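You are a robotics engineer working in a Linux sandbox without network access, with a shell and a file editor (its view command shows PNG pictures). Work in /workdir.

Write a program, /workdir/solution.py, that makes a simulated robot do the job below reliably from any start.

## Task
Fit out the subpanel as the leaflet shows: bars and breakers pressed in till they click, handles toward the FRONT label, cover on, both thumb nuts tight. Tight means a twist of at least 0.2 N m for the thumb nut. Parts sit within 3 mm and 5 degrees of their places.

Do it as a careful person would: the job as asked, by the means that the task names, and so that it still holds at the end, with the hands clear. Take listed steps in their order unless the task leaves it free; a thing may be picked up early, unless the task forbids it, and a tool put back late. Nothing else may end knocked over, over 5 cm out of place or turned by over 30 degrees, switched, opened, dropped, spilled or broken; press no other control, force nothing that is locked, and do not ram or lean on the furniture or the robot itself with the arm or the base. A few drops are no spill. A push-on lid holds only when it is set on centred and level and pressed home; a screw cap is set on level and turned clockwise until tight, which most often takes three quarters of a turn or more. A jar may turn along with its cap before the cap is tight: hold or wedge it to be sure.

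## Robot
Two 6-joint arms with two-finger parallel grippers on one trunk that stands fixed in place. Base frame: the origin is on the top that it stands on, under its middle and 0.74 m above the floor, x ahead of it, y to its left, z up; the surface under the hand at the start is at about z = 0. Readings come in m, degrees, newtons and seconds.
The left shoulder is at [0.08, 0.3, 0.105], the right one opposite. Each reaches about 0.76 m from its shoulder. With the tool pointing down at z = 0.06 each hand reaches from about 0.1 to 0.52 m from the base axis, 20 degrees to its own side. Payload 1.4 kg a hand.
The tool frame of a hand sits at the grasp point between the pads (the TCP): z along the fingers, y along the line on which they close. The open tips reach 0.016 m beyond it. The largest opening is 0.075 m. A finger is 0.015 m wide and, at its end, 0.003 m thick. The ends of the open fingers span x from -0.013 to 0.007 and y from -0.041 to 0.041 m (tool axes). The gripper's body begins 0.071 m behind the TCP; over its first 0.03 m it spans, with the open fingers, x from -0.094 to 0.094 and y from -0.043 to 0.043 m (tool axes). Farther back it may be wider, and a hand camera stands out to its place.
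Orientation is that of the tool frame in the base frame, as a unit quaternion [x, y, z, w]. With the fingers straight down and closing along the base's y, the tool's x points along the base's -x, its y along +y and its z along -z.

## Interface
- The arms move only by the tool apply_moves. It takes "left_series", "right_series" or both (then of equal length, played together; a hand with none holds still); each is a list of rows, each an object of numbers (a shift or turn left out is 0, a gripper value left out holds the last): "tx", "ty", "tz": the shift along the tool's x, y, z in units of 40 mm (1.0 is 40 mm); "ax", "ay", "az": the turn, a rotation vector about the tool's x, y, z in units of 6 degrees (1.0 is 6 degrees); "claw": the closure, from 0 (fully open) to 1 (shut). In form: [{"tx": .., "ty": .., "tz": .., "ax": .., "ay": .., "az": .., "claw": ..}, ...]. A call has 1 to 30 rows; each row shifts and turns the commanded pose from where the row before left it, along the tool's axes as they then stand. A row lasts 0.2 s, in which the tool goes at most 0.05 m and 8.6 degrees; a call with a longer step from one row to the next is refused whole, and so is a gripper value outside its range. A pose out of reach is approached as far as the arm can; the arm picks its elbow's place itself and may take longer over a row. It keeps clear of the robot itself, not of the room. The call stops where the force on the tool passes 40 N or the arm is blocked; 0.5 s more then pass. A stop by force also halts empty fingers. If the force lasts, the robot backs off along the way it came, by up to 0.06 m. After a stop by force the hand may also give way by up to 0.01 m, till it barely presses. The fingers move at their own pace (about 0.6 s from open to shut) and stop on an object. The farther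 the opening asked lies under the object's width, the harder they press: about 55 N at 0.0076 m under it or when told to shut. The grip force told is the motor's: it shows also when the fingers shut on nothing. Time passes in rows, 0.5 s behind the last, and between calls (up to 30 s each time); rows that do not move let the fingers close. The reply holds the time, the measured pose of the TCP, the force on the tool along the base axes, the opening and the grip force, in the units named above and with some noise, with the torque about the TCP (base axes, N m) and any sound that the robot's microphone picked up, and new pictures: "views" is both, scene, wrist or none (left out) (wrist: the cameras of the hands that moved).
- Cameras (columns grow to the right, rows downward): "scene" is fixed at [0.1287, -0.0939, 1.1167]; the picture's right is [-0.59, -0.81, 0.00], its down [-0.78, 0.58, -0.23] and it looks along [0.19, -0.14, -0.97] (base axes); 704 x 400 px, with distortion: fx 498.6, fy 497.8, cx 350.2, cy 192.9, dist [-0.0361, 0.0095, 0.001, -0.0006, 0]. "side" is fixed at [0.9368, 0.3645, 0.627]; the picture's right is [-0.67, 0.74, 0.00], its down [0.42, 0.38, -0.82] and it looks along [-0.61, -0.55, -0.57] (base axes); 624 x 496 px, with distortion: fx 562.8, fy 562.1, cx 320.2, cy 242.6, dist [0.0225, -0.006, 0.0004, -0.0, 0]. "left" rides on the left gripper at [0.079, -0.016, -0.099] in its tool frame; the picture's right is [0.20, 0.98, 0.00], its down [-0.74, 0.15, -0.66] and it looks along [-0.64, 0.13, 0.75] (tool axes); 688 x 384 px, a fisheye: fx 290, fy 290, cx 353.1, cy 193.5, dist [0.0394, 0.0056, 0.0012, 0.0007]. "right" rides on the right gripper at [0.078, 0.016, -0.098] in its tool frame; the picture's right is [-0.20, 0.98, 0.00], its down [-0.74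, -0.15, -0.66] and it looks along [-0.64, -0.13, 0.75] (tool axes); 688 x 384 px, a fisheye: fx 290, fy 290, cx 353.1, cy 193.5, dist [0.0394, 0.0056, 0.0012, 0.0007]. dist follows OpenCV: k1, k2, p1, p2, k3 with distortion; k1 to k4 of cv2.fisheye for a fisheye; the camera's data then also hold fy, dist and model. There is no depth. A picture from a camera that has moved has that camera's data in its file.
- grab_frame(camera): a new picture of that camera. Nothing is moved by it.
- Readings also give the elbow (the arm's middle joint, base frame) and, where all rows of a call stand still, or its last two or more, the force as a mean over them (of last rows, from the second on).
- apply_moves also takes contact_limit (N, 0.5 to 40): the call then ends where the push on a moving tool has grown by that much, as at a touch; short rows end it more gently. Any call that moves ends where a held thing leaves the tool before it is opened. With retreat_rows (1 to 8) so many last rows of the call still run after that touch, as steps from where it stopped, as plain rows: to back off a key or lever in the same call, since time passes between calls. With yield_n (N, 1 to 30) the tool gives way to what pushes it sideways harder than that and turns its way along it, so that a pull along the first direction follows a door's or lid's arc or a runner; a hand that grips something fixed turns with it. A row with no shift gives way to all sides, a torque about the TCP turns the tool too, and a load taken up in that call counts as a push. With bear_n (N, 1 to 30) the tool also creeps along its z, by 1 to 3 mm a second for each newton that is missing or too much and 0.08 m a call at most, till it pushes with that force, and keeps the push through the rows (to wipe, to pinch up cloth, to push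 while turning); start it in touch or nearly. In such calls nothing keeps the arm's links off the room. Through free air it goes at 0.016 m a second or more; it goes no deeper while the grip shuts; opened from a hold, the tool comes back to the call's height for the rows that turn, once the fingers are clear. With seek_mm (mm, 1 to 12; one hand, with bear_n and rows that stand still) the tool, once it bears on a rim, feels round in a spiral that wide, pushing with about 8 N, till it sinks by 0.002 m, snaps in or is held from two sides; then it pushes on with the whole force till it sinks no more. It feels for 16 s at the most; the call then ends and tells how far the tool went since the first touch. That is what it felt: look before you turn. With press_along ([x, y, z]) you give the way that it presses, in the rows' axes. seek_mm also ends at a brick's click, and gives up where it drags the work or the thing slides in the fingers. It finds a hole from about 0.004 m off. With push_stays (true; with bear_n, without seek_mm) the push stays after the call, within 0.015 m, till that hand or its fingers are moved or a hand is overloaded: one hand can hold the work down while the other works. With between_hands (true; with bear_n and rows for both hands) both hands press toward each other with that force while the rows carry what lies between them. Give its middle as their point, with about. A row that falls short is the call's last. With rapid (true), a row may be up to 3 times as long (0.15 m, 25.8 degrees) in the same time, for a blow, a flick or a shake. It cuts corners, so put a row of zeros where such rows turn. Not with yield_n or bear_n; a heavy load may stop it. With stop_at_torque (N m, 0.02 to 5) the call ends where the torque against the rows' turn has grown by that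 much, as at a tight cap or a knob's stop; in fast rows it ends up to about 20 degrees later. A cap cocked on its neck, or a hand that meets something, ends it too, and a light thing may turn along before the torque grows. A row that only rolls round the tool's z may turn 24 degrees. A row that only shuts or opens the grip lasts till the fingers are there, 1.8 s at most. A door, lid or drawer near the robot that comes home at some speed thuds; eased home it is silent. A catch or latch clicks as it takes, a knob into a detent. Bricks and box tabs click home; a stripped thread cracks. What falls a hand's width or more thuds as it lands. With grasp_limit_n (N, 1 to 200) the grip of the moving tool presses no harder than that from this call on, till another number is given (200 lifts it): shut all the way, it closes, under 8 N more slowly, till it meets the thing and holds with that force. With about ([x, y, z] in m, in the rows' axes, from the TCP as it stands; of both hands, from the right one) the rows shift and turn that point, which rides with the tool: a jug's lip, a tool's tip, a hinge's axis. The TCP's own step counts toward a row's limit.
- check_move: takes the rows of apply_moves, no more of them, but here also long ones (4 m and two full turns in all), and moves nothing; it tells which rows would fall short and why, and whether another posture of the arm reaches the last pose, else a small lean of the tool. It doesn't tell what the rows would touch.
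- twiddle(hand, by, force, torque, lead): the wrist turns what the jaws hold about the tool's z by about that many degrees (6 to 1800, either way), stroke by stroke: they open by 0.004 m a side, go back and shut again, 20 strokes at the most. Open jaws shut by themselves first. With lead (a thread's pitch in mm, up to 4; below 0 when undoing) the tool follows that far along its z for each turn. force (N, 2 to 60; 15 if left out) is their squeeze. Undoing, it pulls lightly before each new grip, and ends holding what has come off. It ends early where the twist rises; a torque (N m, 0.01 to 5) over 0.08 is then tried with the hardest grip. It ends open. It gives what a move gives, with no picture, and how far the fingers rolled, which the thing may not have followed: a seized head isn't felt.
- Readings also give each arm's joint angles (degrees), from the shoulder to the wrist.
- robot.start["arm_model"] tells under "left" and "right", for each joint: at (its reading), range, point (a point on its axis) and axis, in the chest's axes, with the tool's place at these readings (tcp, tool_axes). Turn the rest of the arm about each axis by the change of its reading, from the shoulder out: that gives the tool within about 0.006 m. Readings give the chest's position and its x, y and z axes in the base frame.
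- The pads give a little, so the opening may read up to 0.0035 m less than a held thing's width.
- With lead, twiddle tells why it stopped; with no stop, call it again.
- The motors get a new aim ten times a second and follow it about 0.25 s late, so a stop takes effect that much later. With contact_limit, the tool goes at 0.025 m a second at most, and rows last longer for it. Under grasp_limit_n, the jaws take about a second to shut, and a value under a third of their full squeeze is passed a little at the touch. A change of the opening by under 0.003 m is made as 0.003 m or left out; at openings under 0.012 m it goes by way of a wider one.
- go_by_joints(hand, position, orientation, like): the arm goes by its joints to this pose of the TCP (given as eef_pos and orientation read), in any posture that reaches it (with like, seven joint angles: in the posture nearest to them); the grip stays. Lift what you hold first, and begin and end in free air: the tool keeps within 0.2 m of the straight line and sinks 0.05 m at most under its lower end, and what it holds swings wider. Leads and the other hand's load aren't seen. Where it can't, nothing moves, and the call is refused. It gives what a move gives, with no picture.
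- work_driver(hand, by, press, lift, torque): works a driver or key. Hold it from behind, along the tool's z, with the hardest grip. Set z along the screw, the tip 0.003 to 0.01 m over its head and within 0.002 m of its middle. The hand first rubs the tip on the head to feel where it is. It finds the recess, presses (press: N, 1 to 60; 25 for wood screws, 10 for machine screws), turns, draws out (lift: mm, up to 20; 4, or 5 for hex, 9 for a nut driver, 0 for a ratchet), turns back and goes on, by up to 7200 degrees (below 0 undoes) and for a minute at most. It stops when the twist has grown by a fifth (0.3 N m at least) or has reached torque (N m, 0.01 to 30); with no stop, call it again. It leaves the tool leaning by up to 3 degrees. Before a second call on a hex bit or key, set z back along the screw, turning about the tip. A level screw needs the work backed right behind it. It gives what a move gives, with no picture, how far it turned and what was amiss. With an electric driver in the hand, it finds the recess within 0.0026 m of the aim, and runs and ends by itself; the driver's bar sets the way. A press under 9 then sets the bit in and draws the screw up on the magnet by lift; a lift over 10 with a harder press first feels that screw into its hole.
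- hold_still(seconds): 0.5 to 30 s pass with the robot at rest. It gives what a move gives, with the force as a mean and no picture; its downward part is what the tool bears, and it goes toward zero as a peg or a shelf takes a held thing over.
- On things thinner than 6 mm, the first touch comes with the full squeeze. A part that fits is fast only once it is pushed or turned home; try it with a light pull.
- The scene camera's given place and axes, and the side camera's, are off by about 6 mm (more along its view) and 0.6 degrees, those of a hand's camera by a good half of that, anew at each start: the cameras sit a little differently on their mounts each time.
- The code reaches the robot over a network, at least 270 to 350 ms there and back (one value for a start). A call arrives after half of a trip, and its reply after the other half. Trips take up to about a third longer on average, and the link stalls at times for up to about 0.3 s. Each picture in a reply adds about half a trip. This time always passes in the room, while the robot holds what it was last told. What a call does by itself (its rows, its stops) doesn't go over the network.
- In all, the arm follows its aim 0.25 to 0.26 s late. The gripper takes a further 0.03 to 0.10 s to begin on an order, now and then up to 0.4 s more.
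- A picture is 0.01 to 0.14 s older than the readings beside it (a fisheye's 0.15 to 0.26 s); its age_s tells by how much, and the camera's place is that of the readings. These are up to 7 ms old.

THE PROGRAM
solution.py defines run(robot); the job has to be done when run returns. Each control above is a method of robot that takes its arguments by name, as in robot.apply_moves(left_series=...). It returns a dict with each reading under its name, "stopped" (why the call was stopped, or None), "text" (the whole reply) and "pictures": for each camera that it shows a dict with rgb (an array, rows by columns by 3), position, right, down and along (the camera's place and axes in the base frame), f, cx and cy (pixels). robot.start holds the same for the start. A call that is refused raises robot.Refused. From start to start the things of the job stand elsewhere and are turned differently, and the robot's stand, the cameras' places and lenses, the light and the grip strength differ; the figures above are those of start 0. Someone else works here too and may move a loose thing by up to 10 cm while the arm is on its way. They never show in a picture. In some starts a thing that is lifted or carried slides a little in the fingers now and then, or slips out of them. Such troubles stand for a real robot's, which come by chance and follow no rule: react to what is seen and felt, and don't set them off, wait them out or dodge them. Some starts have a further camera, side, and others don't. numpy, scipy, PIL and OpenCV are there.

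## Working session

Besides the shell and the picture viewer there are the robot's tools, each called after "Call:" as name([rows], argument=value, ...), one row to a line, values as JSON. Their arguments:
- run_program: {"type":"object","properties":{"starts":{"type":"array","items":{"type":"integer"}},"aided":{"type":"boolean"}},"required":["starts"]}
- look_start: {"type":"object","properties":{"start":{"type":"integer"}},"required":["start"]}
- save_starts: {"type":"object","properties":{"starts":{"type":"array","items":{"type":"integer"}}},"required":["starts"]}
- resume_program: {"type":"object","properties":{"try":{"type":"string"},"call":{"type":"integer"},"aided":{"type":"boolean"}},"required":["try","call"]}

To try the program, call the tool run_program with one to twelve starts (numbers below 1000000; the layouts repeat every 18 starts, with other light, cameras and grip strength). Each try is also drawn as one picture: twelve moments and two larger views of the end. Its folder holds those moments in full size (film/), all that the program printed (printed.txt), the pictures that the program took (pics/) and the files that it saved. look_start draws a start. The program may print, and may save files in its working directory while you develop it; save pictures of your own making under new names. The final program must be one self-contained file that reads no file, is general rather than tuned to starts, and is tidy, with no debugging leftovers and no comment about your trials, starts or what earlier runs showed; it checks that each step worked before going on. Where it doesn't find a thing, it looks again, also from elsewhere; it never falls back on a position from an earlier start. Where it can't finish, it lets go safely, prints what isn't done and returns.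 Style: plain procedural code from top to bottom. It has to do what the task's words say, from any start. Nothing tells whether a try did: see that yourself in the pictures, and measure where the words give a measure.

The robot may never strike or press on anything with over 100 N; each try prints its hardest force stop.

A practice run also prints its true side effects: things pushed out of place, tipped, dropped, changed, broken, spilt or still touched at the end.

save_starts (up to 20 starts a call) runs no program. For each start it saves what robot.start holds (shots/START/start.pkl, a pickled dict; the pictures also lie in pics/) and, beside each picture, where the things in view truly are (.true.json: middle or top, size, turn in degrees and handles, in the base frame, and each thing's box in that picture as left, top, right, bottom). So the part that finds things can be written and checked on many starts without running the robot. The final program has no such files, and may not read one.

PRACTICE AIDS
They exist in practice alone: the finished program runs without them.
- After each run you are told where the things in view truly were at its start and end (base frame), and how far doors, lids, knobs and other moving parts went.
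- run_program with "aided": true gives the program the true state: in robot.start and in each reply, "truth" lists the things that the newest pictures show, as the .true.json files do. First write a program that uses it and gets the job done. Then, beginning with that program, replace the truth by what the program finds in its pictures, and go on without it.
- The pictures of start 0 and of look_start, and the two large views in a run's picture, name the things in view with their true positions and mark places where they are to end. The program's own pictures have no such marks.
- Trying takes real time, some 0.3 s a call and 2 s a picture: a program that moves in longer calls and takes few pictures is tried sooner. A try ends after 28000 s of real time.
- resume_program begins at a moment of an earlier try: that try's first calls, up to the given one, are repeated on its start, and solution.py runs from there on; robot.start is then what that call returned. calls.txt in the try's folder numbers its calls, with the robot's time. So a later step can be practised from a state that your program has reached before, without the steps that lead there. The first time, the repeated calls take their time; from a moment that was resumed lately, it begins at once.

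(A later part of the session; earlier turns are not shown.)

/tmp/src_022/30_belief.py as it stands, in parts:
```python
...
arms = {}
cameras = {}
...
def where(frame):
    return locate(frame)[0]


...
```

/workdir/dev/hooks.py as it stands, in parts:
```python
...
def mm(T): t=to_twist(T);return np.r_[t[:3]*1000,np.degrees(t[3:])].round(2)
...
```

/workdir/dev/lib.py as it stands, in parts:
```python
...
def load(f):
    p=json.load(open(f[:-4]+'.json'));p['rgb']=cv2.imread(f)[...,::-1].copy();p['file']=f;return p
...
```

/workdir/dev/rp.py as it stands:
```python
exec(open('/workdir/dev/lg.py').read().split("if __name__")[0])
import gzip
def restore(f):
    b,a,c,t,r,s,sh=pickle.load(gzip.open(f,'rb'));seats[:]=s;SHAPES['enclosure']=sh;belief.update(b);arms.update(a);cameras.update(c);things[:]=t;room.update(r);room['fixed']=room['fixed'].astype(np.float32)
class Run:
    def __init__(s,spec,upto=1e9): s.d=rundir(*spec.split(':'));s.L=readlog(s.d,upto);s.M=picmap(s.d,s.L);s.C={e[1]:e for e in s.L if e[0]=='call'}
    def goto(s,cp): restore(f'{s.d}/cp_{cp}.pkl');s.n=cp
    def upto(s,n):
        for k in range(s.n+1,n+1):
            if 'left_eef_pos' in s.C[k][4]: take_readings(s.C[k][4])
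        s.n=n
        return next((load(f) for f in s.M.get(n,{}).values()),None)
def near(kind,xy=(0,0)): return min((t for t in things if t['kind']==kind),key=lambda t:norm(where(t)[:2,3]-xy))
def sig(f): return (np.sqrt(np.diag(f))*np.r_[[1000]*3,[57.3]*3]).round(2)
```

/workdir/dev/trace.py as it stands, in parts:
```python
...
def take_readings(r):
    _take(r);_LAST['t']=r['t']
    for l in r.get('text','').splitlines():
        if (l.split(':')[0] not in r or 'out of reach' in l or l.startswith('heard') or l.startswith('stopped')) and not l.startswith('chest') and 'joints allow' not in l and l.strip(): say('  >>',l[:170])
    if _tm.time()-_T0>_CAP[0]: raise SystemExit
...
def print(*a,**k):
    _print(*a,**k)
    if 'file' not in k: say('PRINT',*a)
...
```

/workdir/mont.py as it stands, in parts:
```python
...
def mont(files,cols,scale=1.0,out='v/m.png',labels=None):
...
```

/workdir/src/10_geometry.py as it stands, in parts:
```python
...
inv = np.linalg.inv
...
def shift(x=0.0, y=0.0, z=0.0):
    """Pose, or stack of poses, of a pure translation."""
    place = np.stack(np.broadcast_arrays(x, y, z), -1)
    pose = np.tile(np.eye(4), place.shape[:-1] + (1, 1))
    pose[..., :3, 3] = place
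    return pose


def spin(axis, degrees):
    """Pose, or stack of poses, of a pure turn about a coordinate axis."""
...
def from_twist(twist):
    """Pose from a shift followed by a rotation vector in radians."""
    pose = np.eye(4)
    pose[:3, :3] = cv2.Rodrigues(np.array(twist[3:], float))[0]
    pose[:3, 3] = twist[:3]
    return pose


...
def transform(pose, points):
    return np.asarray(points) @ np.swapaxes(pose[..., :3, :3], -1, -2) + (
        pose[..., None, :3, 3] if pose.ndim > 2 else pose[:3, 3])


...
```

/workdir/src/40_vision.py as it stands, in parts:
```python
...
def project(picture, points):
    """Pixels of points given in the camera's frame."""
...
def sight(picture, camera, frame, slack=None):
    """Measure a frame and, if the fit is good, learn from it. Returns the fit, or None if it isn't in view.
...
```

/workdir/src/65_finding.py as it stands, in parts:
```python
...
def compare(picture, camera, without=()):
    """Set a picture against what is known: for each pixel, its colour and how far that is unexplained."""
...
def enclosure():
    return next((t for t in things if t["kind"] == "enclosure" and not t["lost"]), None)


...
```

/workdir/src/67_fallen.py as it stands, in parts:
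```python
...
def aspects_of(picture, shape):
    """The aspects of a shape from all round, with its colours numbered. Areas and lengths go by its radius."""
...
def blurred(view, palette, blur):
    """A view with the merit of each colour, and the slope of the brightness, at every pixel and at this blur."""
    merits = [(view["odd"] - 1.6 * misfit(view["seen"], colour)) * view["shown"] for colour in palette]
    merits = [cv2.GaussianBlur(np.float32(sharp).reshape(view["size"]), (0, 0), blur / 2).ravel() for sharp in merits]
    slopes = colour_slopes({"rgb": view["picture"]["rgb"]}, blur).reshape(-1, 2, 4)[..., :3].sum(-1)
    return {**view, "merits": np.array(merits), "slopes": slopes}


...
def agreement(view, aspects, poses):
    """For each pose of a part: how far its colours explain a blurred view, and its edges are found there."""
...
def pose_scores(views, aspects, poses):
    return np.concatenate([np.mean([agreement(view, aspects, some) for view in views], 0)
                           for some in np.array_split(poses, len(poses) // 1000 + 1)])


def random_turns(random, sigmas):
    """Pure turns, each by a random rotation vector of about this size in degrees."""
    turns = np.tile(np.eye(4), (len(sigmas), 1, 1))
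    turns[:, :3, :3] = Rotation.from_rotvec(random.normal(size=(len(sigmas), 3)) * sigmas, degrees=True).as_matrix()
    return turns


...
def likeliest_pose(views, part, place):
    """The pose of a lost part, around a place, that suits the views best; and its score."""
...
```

View /workdir/v/m1.png

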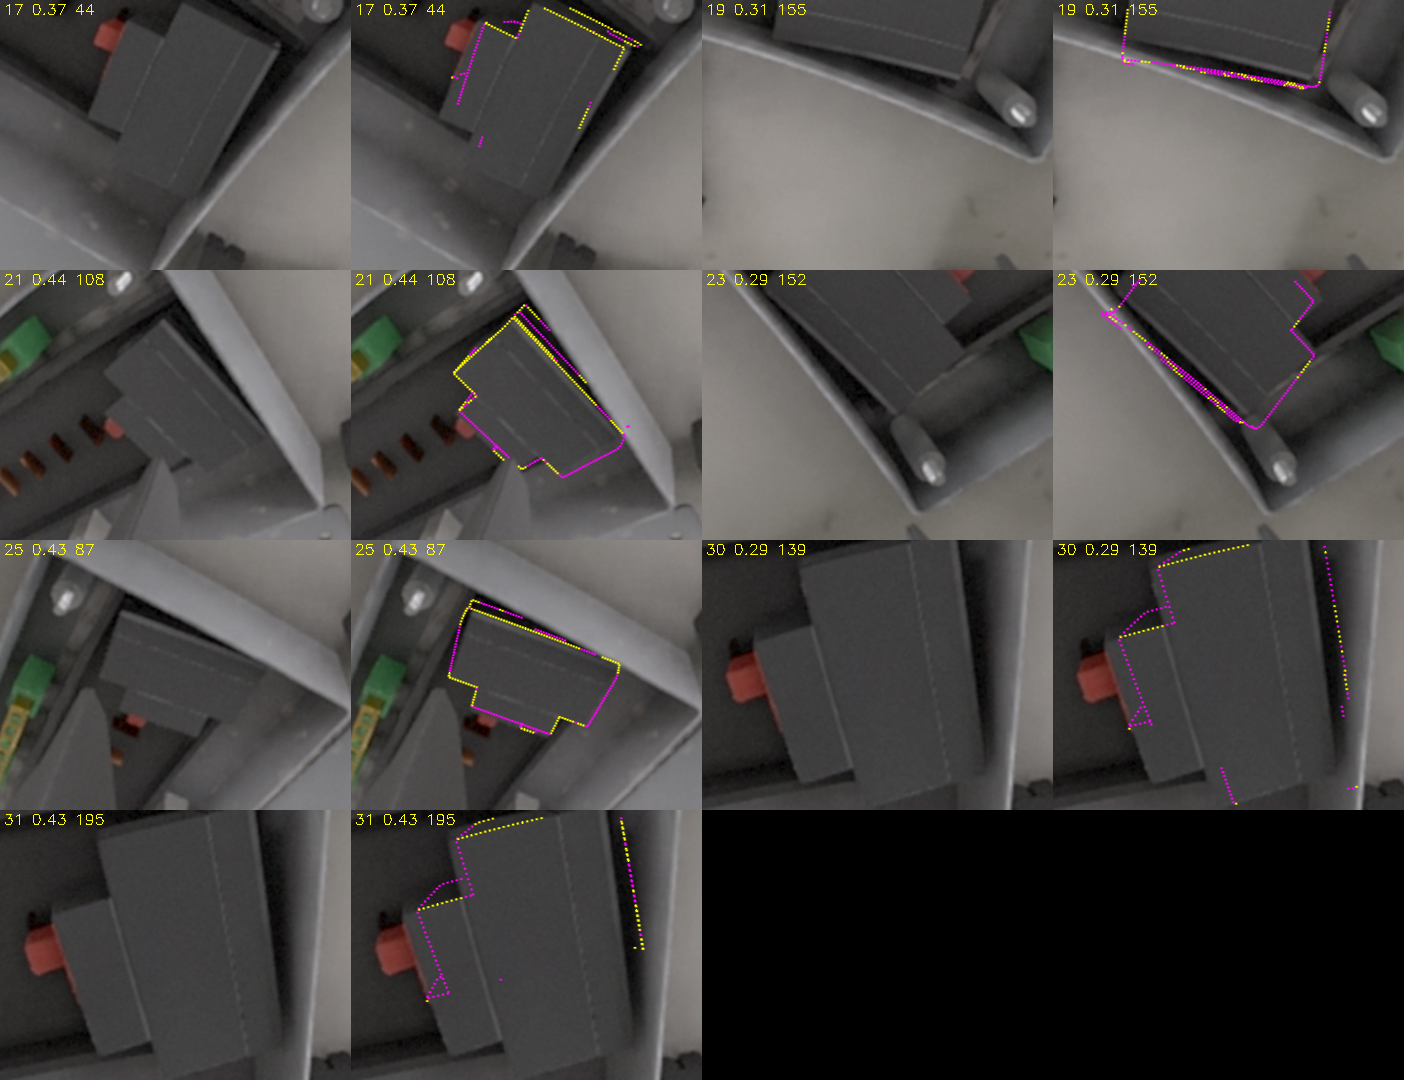

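```bash
cd /workdir && ls exp | tr '\n' ' '; cat > exp/f102.py <<'EOF'
exec(open('/workdir/dev/rp.py').read())
R=Run('041:101');R.goto(25)
P=[t for t in things if t['kind']=='red' and t['lost']][0]
views=[]
def at(n):
    for k in range(max(n-2,1),n+1):
        if 'left_eef_pos' in R.C[k][4]: take_readings(R.C[k][4])
for n in (1,17,19,21,23,25):
    at(n);cam,f=next(iter(R.M[n].items()));pic=load(f)
    if cam!='scene':
        sight(pic,cameras[cam],arms[cam]);sight(pic,cameras[cam],enclosure())
    v=compare(pic,cameras[cam]);views.append({key: v[key] for key in ("picture", "eye", "size", "shown", "depth", "seen", "odd")})
pickle.dump(views,open('/tmp/views101.pkl','wb'))
pose,score=likeliest_pose(views,P,np.array([0.233,-0.153]));print(score,mm(inv(where(enclosure()))@pose),pose[2,:3])
asp=aspects_of(views[-1]['picture'],P['shape'])
E=where(enclosure());print(mm(E))
mid=P['shape']['middle']
for blur in (5,3,1.3):
    soft=[blurred(v,asp['palette'],blur) for v in views]
    print('found',[round(float(agreement(v,asp,pose[None])[0]),2) for v in soft])
    for s in (90,-90):
      for yaw in (0,180):
        T=shift(0.236,-0.159+0.004,0.033)@spin(Z,1+90+yaw)@spin(Y,s)@shift(*-mid)
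        C=shift(*np.random.default_rng(0).normal(0,0.002,(3,2000)))@T@random_turns(np.random.default_rng(1),np.full((2000,3),1.5))
        sc=pose_scores(soft,asp,C);b=C[sc.argmax()]
        print(blur,s,yaw,sc.max().round(2),[round(float(agreement(v,asp,b[None])[0]),2) for v in soft],transform(b,mid),b[:3,2])
EOF
OMP_NUM_THREADS=1 python exp/f102.py
```

```text
G.pkl G3.pkl GB.pkl GF.pkl aim1.py arm1.py arm2.py arm3.py bars.py bars2.py base0.py br5.py br6.py cal3s.pkl cams4.pkl cams4b.pkl cm1.py col1.py cov1.py cov2.pkl cov2.py cov3.py cv4.py d1.py d2.py d3.py det0.py det1.py dr0.py dr1.py dr2.py dr3.py e.py enc.py f101.py fin1.py fin2.py fin3.py fl1.py fl2.py fr1.py geo1.py geo2.py geo3.py geo4.py geo5.py geo6.py geo7.py geo8.py geo9.py hand2.py id1.py kit10.py kit5.py kit6.py kit7.py kit8.py kit9.py miss.py nt1.py nt2.py nt3.py nu5.py ot1.pkl ot1.py ot2.py ot3.py ot4.py parts.py path1.py pl1.py pl2.py pl3.py pose_0.pkl pose_1.pkl pose_10.pkl pose_11.pkl pose_13.pkl pose_14.pkl pose_15.pkl pose_16.pkl pose_17.pkl pose_18.pkl pose_19.pkl pose_2.pkl pose_20.pkl pose_3.pkl pose_4.pkl pose_5.pkl pose_8.pkl pose_9.pkl rr.py self1.py self2.py self3.py si1.py si1a.pkl si1b.pkl st1.py sv.pkl sv0.py sv1.py sv2.py sv3.py sv4.py sv5.py sv6.py sv7.py sv_t.pkl sv_var.py t.py t1.py vb.pkl vis0.py w1.py w2.py w3.py 0.5259218715534338 [-155.82   -2.59   45.67   -4.66  106.34   10.84] [-0.957  0.085 -0.277]
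[ 233.25 -278.33    0.63   -0.24    0.03  -88.57]
found [-0.01, 0.52, 0.49, 0.63, 0.53, 0.53]
5 90 0 0.15 [-0.05, 0.06, 0.03, 0.24, 0.06, 0.54] [ 0.233 -0.149  0.031] [-0.04   0.998 -0.051]
5 90 180 0.34 [-0.01, 0.4, 0.2, 0.61, 0.18, 0.67] [ 0.234 -0.16   0.033] [ 0.057 -0.998  0.004]
5 -90 0 0.32 [0.01, 0.27, 0.16, 0.71, 0.37, 0.4] [ 0.236 -0.157  0.037] [ 0.021 -0.997  0.069]
5 -90 180 0.1 [-0.04, 0.04, 0.03, 0.15, 0.13, 0.31] [ 0.236 -0.149  0.029] [-0.022  1.    -0.012]
found [-0.0, 0.56, 0.56, 0.57, 0.62, 0.5]
3 90 0 0.12 [-0.03, 0.02, 0.03, 0.16, 0.03, 0.49] [ 0.233 -0.149  0.031] [-0.04   0.998 -0.051]
3 90 180 0.32 [0.0, 0.37, 0.12, 0.61, 0.24, 0.55] [ 0.235 -0.157  0.034] [ 0.047 -0.999 -0.009]
3 -90 0 0.33 [0.01, 0.32, 0.21, 0.63, 0.3, 0.49] [ 0.233 -0.155  0.03 ] [ 0.066 -0.997 -0.048]
3 -90 180 0.03 [-0.0, -0.14, -0.03, 0.18, -0.01, 0.2] [ 0.234 -0.151  0.028] [-0.013  0.998 -0.062]
found [0.02, 0.56, 0.54, 0.74, 0.64, 0.65]
1.3 90 0 0.1 [-0.01, -0.06, -0.03, 0.18, 0.04, 0.45] [ 0.233 -0.149  0.031] [-0.04   0.998 -0.051]
1.3 90 180 0.23 [0.01, 0.17, 0.1, 0.5, 0.19, 0.43] [ 0.232 -0.158  0.033] [ 0.036 -0.999 -0.007]
1.3 -90 0 0.24 [0.0, 0.16, 0.16, 0.49, 0.27, 0.35] [ 0.233 -0.153  0.037] [ 0.075 -0.997 -0.002]
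1.3 -90 180 0.03 [0.03, -0.17, -0.04, 0.15, -0.03, 0.26] [ 0.234 -0.151  0.028] [-0.013  0.998 -0.062]
```

```bash
cd /workdir && cat > exp/f103.py <<'EOF'
exec(open('/workdir/dev/rp.py').read())
R=Run('041:101');R.goto(25);views=pickle.load(open('/tmp/views101.pkl','rb'))
P=[t for t in things if t['kind']=='red' and t['lost']][0];E=where(enclosure());mid=P['shape']['middle']
found=E@from_twist(np.r_[np.array([-155.82,-2.59,45.67])/1000,np.radians([-4.66,106.34,10.84])])
flat=shift(0.235,-0.157,0.033)@spin(Z,1+270)@spin(Y,90)@shift(*-mid)
def wire(v,pose,im,z,col):
    Q=project(v['picture'],transform(inv(v['eye'])@pose,P['shape']['edges']))
    for a,b in (Q+.5)*z: cv2.line(im,tuple(map(int,a)),tuple(map(int,b)),col,1,cv2.LINE_AA)
ims=[];z=2.2
for v in views[1:]:
    m=project(v['picture'],transform(inv(v['eye'])@flat,mid));r=62;m=np.clip(m,(r*1.3,r),(688-r*1.3,384-r));b=[int(z*k) for k in (m[0]-r*1.3,m[1]-r,m[0]+r*1.3,m[1]+r)]
    base=cv2.resize((255*(v['picture']['rgb'][...,::-1]/255.)**.5).astype(np.uint8),None,fx=z,fy=z,interpolation=cv2.INTER_CUBIC)
    a=base.copy();wire(v,found,a,z,(0,255,255));c=base.copy();wire(v,flat,c,z,(255,255,0))
    o=cv2.resize(cv2.cvtColor(np.uint8(255*v['odd'].reshape(v['size'])),cv2.COLOR_GRAY2BGR),None,fx=z,fy=z)
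    ims+=[cv2.resize(k[b[1]:b[3],b[0]:b[2]],(354,272)) for k in (base,a,c,o)]
mont(ims,4,1,'v/m1.png')
EOF
OMP_NUM_THREADS=1 python exp/f103.py
```

```text
(no output)
```

View /workdir/v/m1.png

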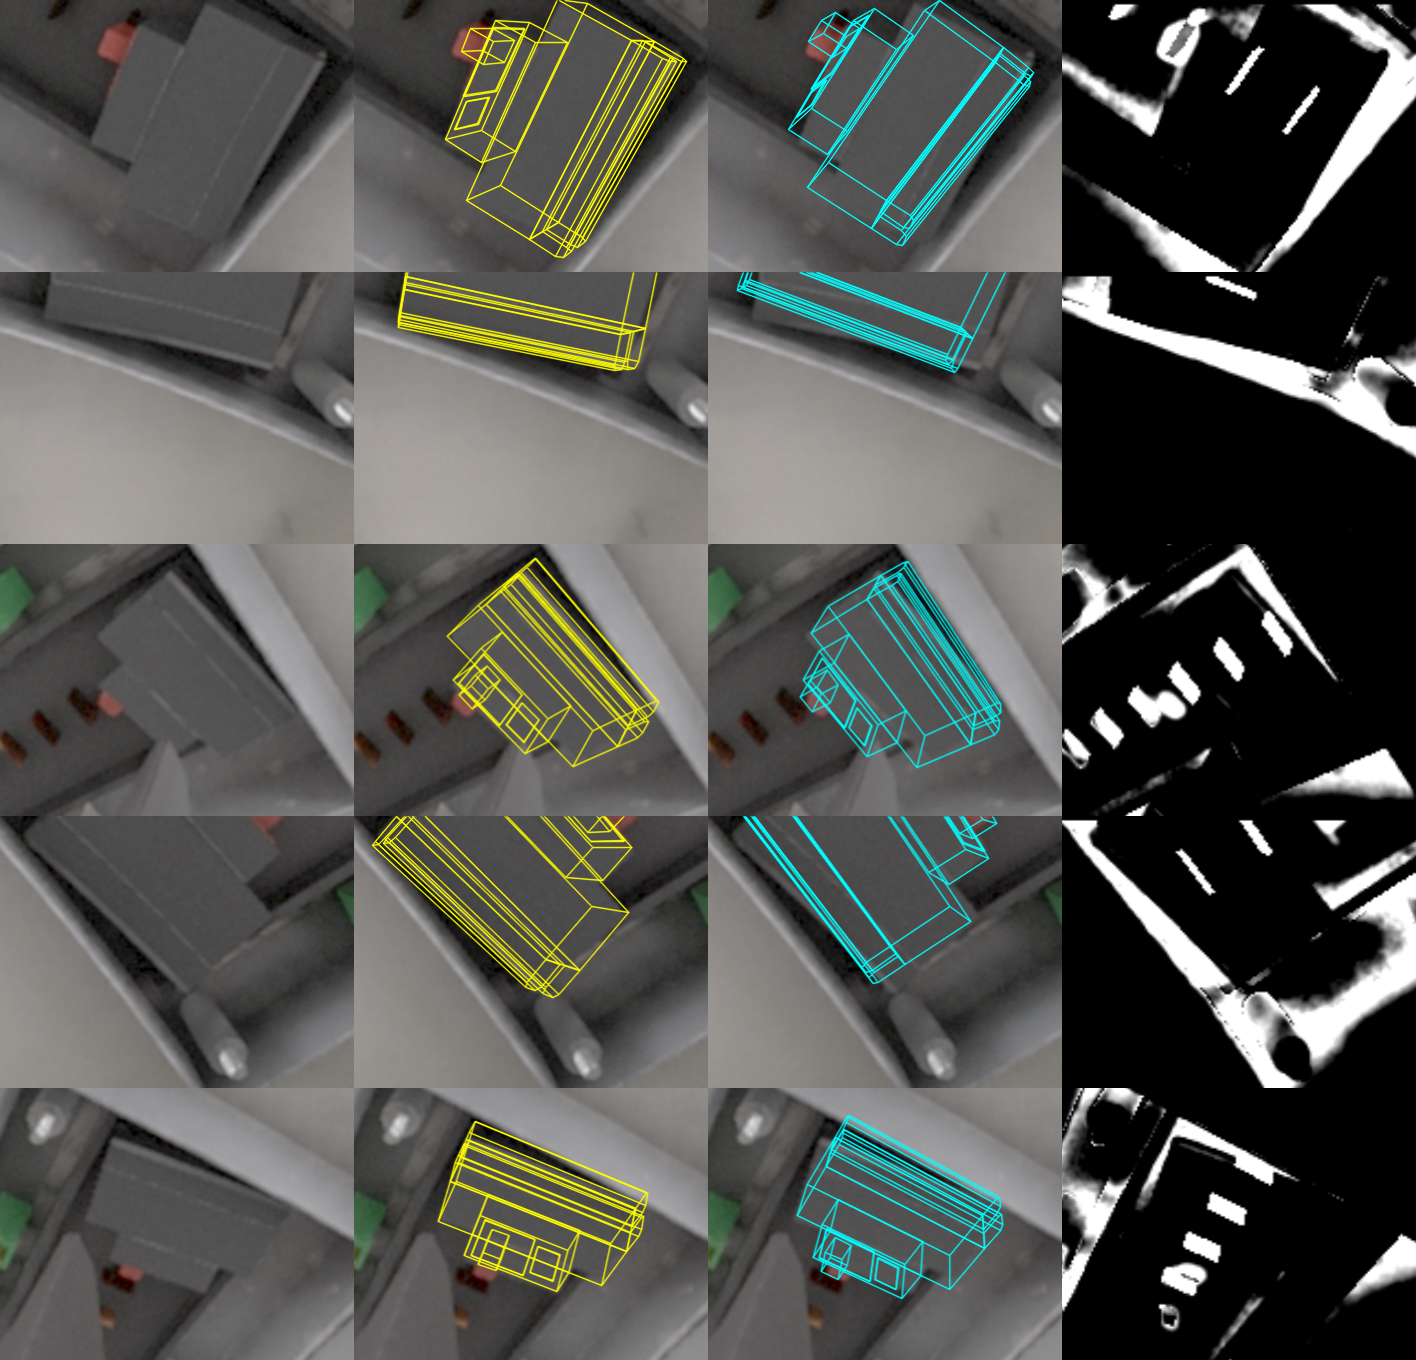

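```bash
cd /workdir && cat dev/drops.py; echo ------; cat dev/drops2.py; echo ------; cat exp/dr2.py | head -40; grep -l "== recover" runs/*/trace.txt | while read f; do echo $f $(grep -c "== recover" $f); done
```

```text
# practice only: let parts fall and photograph them
import os as _os
def drop(robot,kind,spot,rng,base=None):
    steps=[s['step'] for s in seats]
    for s in seats: s['step']=0
    try:
        plan=choose_plan([p for p in loose_parts() if family(p['kind'])==kind or p['kind']==kind])
        if not plan: say('no plan for',kind);return
        pick(robot,plan)
    finally:
        for s,k in zip(seats,steps): s['step']=k
    arm=plan['arm'];part=arm['holds'];base=where(enclosure()) if base is None else base
    place=transform(base,(*spot,0));pose=where(part)
    for trial in range(30):
        yaw=np.degrees(np.arctan2(base[1,0],base[0,0])-np.arctan2(pose[1,0],pose[0,0]))*rng.uniform(.3,1)*(trial<20)+rng.normal()*(3 if kind=='cover' else 12)
        goal=shift(*place[:2],0.085)@spin(Z,yaw)@shift(*-pose[:3,3]*(1,1,0)-(0,0,transform(pose,part['shape']['points'])[:,Z].min()))@where(arm)
        if room_in_joints(joints_for(arm,goal))>3 and find_way(arm,goal) is not None: break
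        if trial>10: place[:2]+=.08*(shoulder(arm['hand'])[:2]+(.2,0)-place[:2])
    travel(robot,arm,goal)
    d=rng.normal(size=2);d*=.02/norm(d)
    glide(robot,arm,shift(*-d,0)@where(arm),.02)
    try: send(robot,arm,[shift(*d*k,0)@arm['aim'] for k in (1,2,3)],claw=claw_for(arm['width']+.012))
    except Setback: pass
    if arm['holds']: lose(part)
    say('== DROPPED',part['kind'],(where(part)[:3,3]*1000).round());checkpoint('')
    draw_back(robot)
    at=where(part)[:2,3]
    for roll in (0,70,-70,130,-130):
        for a in sorted(arms.values(),key=lambda a:norm(at-shoulder(a['hand'])[:2])):
            if visit(robot,a,at+rng.normal(size=2)*.015,roll): say('  VIEW',a['hand'],roll);checkpoint('');break
    overview(robot);say('  OVERVIEW');checkpoint('');room['surveyed']=True
def _run(robot):
    n=int(_os.getcwd().split('start')[-1]);rng=np.random.default_rng(n);k=(n-44)%12
    set_up(robot.start);seats[:]=list_seats();room["fixed"]=np.full(MAP_SIZE,UNSEEN_HEIGHT,np.float32)
    for hand,arm in arms.items(): sight(robot.start["pictures"][hand],cameras[hand],arm)
    survey(robot)
    goal=(0,0,2,2,6,6,10,10,13,13,14,14)[k];idle=0
    while sum(s['done'] for s in seats)<goal and idle<8:
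        if not attempt(robot,advance): attempt(robot,draw_back);idle+=1
    y=lambda:rng.uniform(-.07,.07);cover=next((where(t) for t in loose_parts() if t['kind']=='cover'),None)
    if k<2: todo=[('brass',(-.1,y()),None),('silver',(.1,y()),None),('nut',(0,y()),None),('nut',(.1,y()/2),cover),('breaker',(-.08,-.03),cover)]
    elif k<8: todo=[('breaker',(x+rng.normal()*.01,y()),None) for x in (.12,0,-.12)]+[('green',(0,-.05),cover)]*(k<4)
    elif k<10: todo=[('cover',(rng.normal()*.015,(.03,.09)[k%2]),None)]
    else: todo=[('nut',(x,y()),None) for x in (-.1,.1)]
    for kind,spot,base in todo:
        if not attempt(robot,drop,kind,spot,rng,base):
            attempt(robot,draw_back);attempt(robot,overview);room['surveyed']=True
_CAP[0]=2400
------
# practice only: let chosen parts fall on their way, to rehearse the recovery
import os as _os
_n=int(_os.getcwd().split('start')[-1])
_PLAN=[{('brass',0):1,('breaker',3):1},{('silver',0):1,('nut',0):1},{('breaker',0):1,('breaker',7):.8},{('breaker',5):1,('cover',0):1},
       {('breaker',9):1,('nut',1):.8},{('breaker',1):.5,('nut',0):.5},{('cover',0):.5,('breaker',10):1},{('green',0):1,('silver',0):.5}][_n%8]
_travel=travel;_COUNT={};_line_up=line_up;_ARMED=[None]
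def line_up(robot,arm,*a):
    k=family(arm['holds']['kind']);n=_COUNT[k]=_COUNT.get(k,-1)+1
    _ARMED[0]=_PLAN.pop((k,n),None)
    return _line_up(robot,arm,*a)
def travel(robot,arm,goal,rise=0.,**o):
    if _ARMED[0] and arm['holds']:
        frac,_ARMED[0]=_ARMED[0],None;part=arm['holds']
        way=find_way(arm,goal,rise+.02);k=max(3,int(frac*len(way)))
        move(robot,arm,way[:k-2])
        try: move(robot,arm,way[k-2:k],claw=claw_for(arm['width']+.012))
        except Setback: pass
        if arm['holds']: lose(part)
        say('== DROPPED',part['kind'],(where(part)[:3,3]*1000).round())
        raise Setback('dropped for practice')
    return _travel(robot,arm,goal,rise,**o)
_CAP[0]=5200
------
exec(open('/workdir/exp/dr1.py').read())
def settle(d,i):
    for j,e in enumerate(ALL[:i+1]):
        if e['spec']==d['spec'] and os.path.exists(f'/workdir/exp/pose_{j}.pkl') and j not in (9,19):
            p=min((t for t in things if t['kind']==e['kind'] and t['lost']),key=lambda t:norm(where(t)[:3,3]-e['at']))
            reset_frame(p,None,pickle.load(open(f'/workdir/exp/pose_{j}.pkl','rb')),spread(2,2,2,2,2,2));p['lost']=False
    return p
if sys.argv[1]=='neg':
  for i in map(int,sys.argv[2:]):
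    d=ALL[i];R=d['R'];V=[]
    R.goto(d['over']);settle(d,i);V.append(compare(load(R.M[d['over']]['scene']),cameras['scene']))
    for c,h in d['views']: R.goto(c);p=settle(d,i);V.append(compare(load(R.M[c][h]),cameras[h]))
    for kind in ('red','silver','nut')+(('cover',) if i<5 else ('brass',)):
        q=dict(p,kind=kind,shape=SHAPES[kind],pose=shift(*d['at']));pose,score=likeliest_pose(V,q,where(q)[:2,3])
        print(i,kind,round(score,2),(1000*(inv(where(enclosure()))@pose)[:3,3]).round(),flush=True)
elif sys.argv[1]=='plan':
  for i in map(int,sys.argv[2:]):
    d=ALL[i];R=d['R'];R.goto(d["over"]);p=settle(d,i);things[0]["lost"]=False;map_clutter(compare(load(R.M[d['over']]['scene']),cameras['scene']))
    t=time.time();pl=choose_plan([p]) or makeshift_plan([p])
    print(i,d['kind'],'up',where(p)[2,:3].round(2),(1000*transform(inv(where(enclosure()))@where(p),p['shape']['middle'])).round(),pl and (round(pl['cost'],2),pl['arm']['hand'],pl['grasp']['number'],pl['grasp']['width'],round(apart(pl['approach'],pl['grasp']['pose'])[1])),'%.0fs'%(time.time()-t),flush=True)
elif sys.argv[1]=='why':
  for i in map(int,sys.argv[2:]):
    d=ALL[i];R=d['R'];R.goto(d['over']);p=settle(d,i)
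    for t in things: t['lost']&=t['kind']!='enclosure'
    map_clutter(compare(load(R.M[d['over']]['scene']),cameras['scene']))
    maps=obstacles(p);A=prospects(p,maps,False);print('==',i,d['kind'],'places',len(A["stops"]),'from places',[round(float(A['from stops'][k::len(STANCES[p['kind']])].min()),1) for k in range(len(STANCES[p['kind']]))] if len(A["stops"]) else None)
    rows=[]
    for (arm,g),se,st in zip(A['ways'],A['seating'],A['stopping']):
        P=where(p)@skewed(g);free=tool_costs(arm,P,hand_points(arm['hand'],g['opening']),[]);k=free.argmin()
        if np.isfinite(free[k]):
            gap=np.where(np.isfinite(free),headroom(maps[0][0],P,hand_points(arm['hand'],g['opening'])),-1)
            rows.append((round(1000*gap.max(),1),arm['hand'][0],g['number'],round(float(g['width']),3),round(float(free[gap.argmax()]),1),round(float(se),1),round(float(st),1)))
    for r in sorted(rows,reverse=True)[:6]: print('  ',*r)
runs/030_start56/trace.txt 12
runs/030_start59/trace.txt 3
runs/030_start60/trace.txt 26
runs/030_start61/trace.txt 1
runs/030_start62/trace.txt 1
runs/032_start72/trace.txt 1
runs/032_start74/trace.txt 1
runs/032_start75/trace.txt 10
runs/032_start76/trace.txt 1
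runs/032_start78/trace.txt 1
runs/037_start82/trace.txt 1
runs/041_start101/trace.txt 2
```

```bash
cd /workdir && ls && wc -l src/*.py && cat src/67_fallen.py
```

```text
build.py
crop.py
dev
exp
mont.py
pics
runs
shots
solution.py
solution_clean_039.py
src
src_bak_031
src_bak_032
src_bak_037
start0
tr.py
v
   158 src/10_geometry.py
   125 src/20_shapes.py
   191 src/30_belief.py
   272 src/40_vision.py
   194 src/50_room.py
   177 src/55_motion.py
    68 src/60_grasps.py
   347 src/65_finding.py
   122 src/67_fallen.py
   201 src/70_survey.py
   236 src/75_planning.py
   397 src/80_handling.py
    97 src/90_main.py
  2585 total
# ---------------------------------------------------------------- finding a part that has fallen onto other things
# It may lie in any pose, so many poses are tried, and improved, against several views at once.

TUMBLED = spread(2, 2, 2, 3, 3, 3)


def aspect(picture, shape, turn, random):
    """How a shape looks when turned so: points on its faces, with colour and area, and points on its edges."""
    distance = 0.15 + 2 * shape["radius"]
    pose = shift(z=distance) @ turn @ shift(*-shape["middle"])
    frame, background = {"shape": shape}, {"table": shift(z=9.0) @ DOWN, "bodies": []}
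    rays = np.c_[random.uniform(-1, 1, (2500, 2)) * shape["radius"], np.full(2500, distance)]
    rays /= norm(rays, axis=1, keepdims=True)
    depth, body, _, colour, _ = cast({**background, "bodies": [(frame, pose)]}, rays)
    hits = np.flatnonzero(body == 0)
    share = (colour[hits, :1] == colour[hits, 0]).sum(1) ** 0.5
    chosen = random.choice(len(hits), 48, p=1 / share / (1 / share).sum())
    areas = share[chosen] / share[chosen].sum() * 4 * len(hits) / len(rays)
    chosen, edges = hits[chosen], outline(picture, background, frame, pose, 1.5)
    rim = random.choice(len(edges["points"]), 64, len(edges["points"]) < 64)
    return {"way": turn[Z, :3], "faces": transform(inv(pose), rays[chosen] * depth[chosen, None]), "areas": areas,
            "colours": colour[chosen], "edges": edges["points"][rim], "across": edges["across"][rim] @ turn[:2, :3],
            "length": len(edges["points"]) * 1.5 * distance / picture["f"] / shape["radius"]}


def aspects_of(picture, shape):
    """The aspects of a shape from all round, with its colours numbered. Areas and lengths go by its radius."""
    random, steps = np.random.default_rng(0), np.arange(0.5, 160)
    turns = spin(X, np.degrees(np.arccos(1 - steps / 80))) @ spin(Z, 137.5 * steps)
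    every = [aspect(picture, shape, turn, random) for turn in turns]
    aspects = {key: np.array([one[key] for one in every]) for key in every[0]}
    palette, numbers = np.unique(aspects["colours"].reshape(-1, 3), axis=0, return_inverse=True)
    return {**aspects, "palette": palette, "colours": numbers.reshape(len(turns), -1), "shape": shape}


def blurred(view, palette, blur):
    """A view with the merit of each colour, and the slope of the brightness, at every pixel and at this blur."""
    merits = [(view["odd"] - 1.6 * misfit(view["seen"], colour)) * view["shown"] for colour in palette]
    merits = [cv2.GaussianBlur(np.float32(sharp).reshape(view["size"]), (0, 0), blur / 2).ravel() for sharp in merits]
    slopes = colour_slopes({"rgb": view["picture"]["rgb"]}, blur).reshape(-1, 2, 4)[..., :3].sum(-1)
    return {**view, "merits": np.array(merits), "slopes": slopes}


def meet_view(view, points):
    """The pixels of points given in the camera's frame, their numbers in the view, and which of them would show."""
    pixels = project(view["picture"], points)
    numbers = np.where(in_picture(view["picture"], pixels, 1), np.rint(pixels).astype(int) @ (1, view["size"][1]), 0)
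    return pixels, numbers, view["shown"][numbers] & (norm(points, axis=-1) < view["depth"][numbers] + 0.004)


def agreement(view, aspects, poses):
    """For each pose of a part: how far its colours explain a blurred view, and its edges are found there."""
    poses = inv(view["eye"]) @ poses
    ways = np.einsum("ki,kij->kj", transform(poses, [aspects["shape"]["middle"]])[:, 0], poses[:, :3, :3])
    k = (ways @ aspects["way"].T).argmax(1)
    _, numbers, shows = meet_view(view, transform(poses, aspects["faces"][k]))
    explained = (view["merits"][aspects["colours"][k], numbers] * shows * aspects["areas"][k]).sum(1)
    pixels, numbers, shows = meet_view(view, transform(poses, aspects["edges"][k]))
    across = project(view["picture"], transform(poses, aspects["edges"][k] + 0.001 * aspects["across"][k])) - pixels
    slopes = view["slopes"][numbers]
    sharpness = np.abs((slopes * across).sum(-1)) / (norm(across, axis=-1) + 1e-9)
    found = np.minimum(sharpness / 0.3, 1) * (sharpness / (norm(slopes, axis=-1) + 1e-9)) ** 4
    return explained + ((0.14 * found - 0.04) * shows).mean(1) * aspects["length"][k]


def pose_scores(views, aspects, poses):
    return np.concatenate([np.mean([agreement(view, aspects, some) for view in views], 0)
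                           for some in np.array_split(poses, len(poses) // 1000 + 1)])


def random_turns(random, sigmas):
    """Pure turns, each by a random rotation vector of about this size in degrees."""
    turns = np.tile(np.eye(4), (len(sigmas), 1, 1))
    turns[:, :3, :3] = Rotation.from_rotvec(random.normal(size=(len(sigmas), 3)) * sigmas, degrees=True).as_matrix()
    return turns


def first_poses(views, aspects, part, place, random):
    """Poses around a place that rest on what is known there.

    Some are any way round, with the part's most telling colour where the views show it; some are much as it last was.
    """
    colour = PAINT.get(part["kind"], part["shape"]["solids"][0]["colour"])
    spots = places_around(place, 0.14, 0.004)
    spots = np.concatenate([np.c_[spots, np.full(len(spots), z)] for z in np.arange(0.002, 0.12, 0.004)])
    votes = np.zeros(len(spots))
    for view in views:
        _, numbers, shows = meet_view(view, transform(inv(view["eye"]), spots))
        votes += np.maximum(blurred(view, [colour], 3)["merits"][0, numbers], -0.3) * shows
    spots = spots[np.argsort(-votes)]
    marks = aspects["faces"][(aspects["palette"][aspects["colours"]] == colour).all(-1)]
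    points, heights = random.choice(aspects["faces"].reshape(-1, 3), 150), map_things()
    lowest, highest, poses = -widen(-heights, 0.004), widen(heights, 0.008), []
    for _ in range(20):
        marked = (shift(*spots[(600 * random.random(2000) ** 2).astype(int)].T)
                  @ random_turns(random, np.full((2000, 3), 500)) @ shift(*-random.choice(marks, 2000).T))
        poses += [marked[(headroom(lowest, marked, points) > -0.007) & (headroom(highest, marked, points) < 0.008)]]
        moves = shift(*(place - where(part)[:2, 3] + 0.05 * random.normal(size=(400, 2))).T)
        poses += [moves @ where(part) @ random_turns(random, np.tile((18, 8, 15), (400, 1)))]
        poses[-1][:, Z, 3] -= headroom(heights, poses[-1], points)
    return np.concatenate(poses)


def likeliest_pose(views, part, place):
    """The pose of a lost part, around a place, that suits the views best; and its score."""
    random, shape = np.random.default_rng(len(room["refuted"])), part["shape"]
    aspects = aspects_of(views[-1]["picture"], shape)
    poses = first_poses(views, aspects, part, place, random)
    for count, variants, rounds, blur in ((400, 8, 4, 5), (130, 12, 6, 3), (40, 20, 8, 2), (10, 40, 10, 1.3)):
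        soft = [blurred(view, aspects["palette"], blur) for view in views]
        poses = poses[np.argsort(-pose_scores(soft, aspects, poses))[:count]]
        for _ in range(rounds):
            sizes = 0.0012 * blur * random.random((count * variants, 1)) * (random.random((count * variants, 6)) < 0.5)
            sizes[::variants] = 0
            pivots = shift(*random.choice(shape["points"], len(sizes)).T)
            turns = pivots @ random_turns(random, np.degrees(sizes[:, 3:] / shape["radius"])) @ inv(pivots)
            tries = np.repeat(poses, variants, 0) @ shift(*random.normal(0, sizes[:, :3]).T) @ turns
            scores = pose_scores(soft, aspects, tries).reshape(count, variants)
            poses = tries[np.arange(count) * variants + scores.argmax(1)]
    return poses[scores.max(1).argmax()], scores.max()
```

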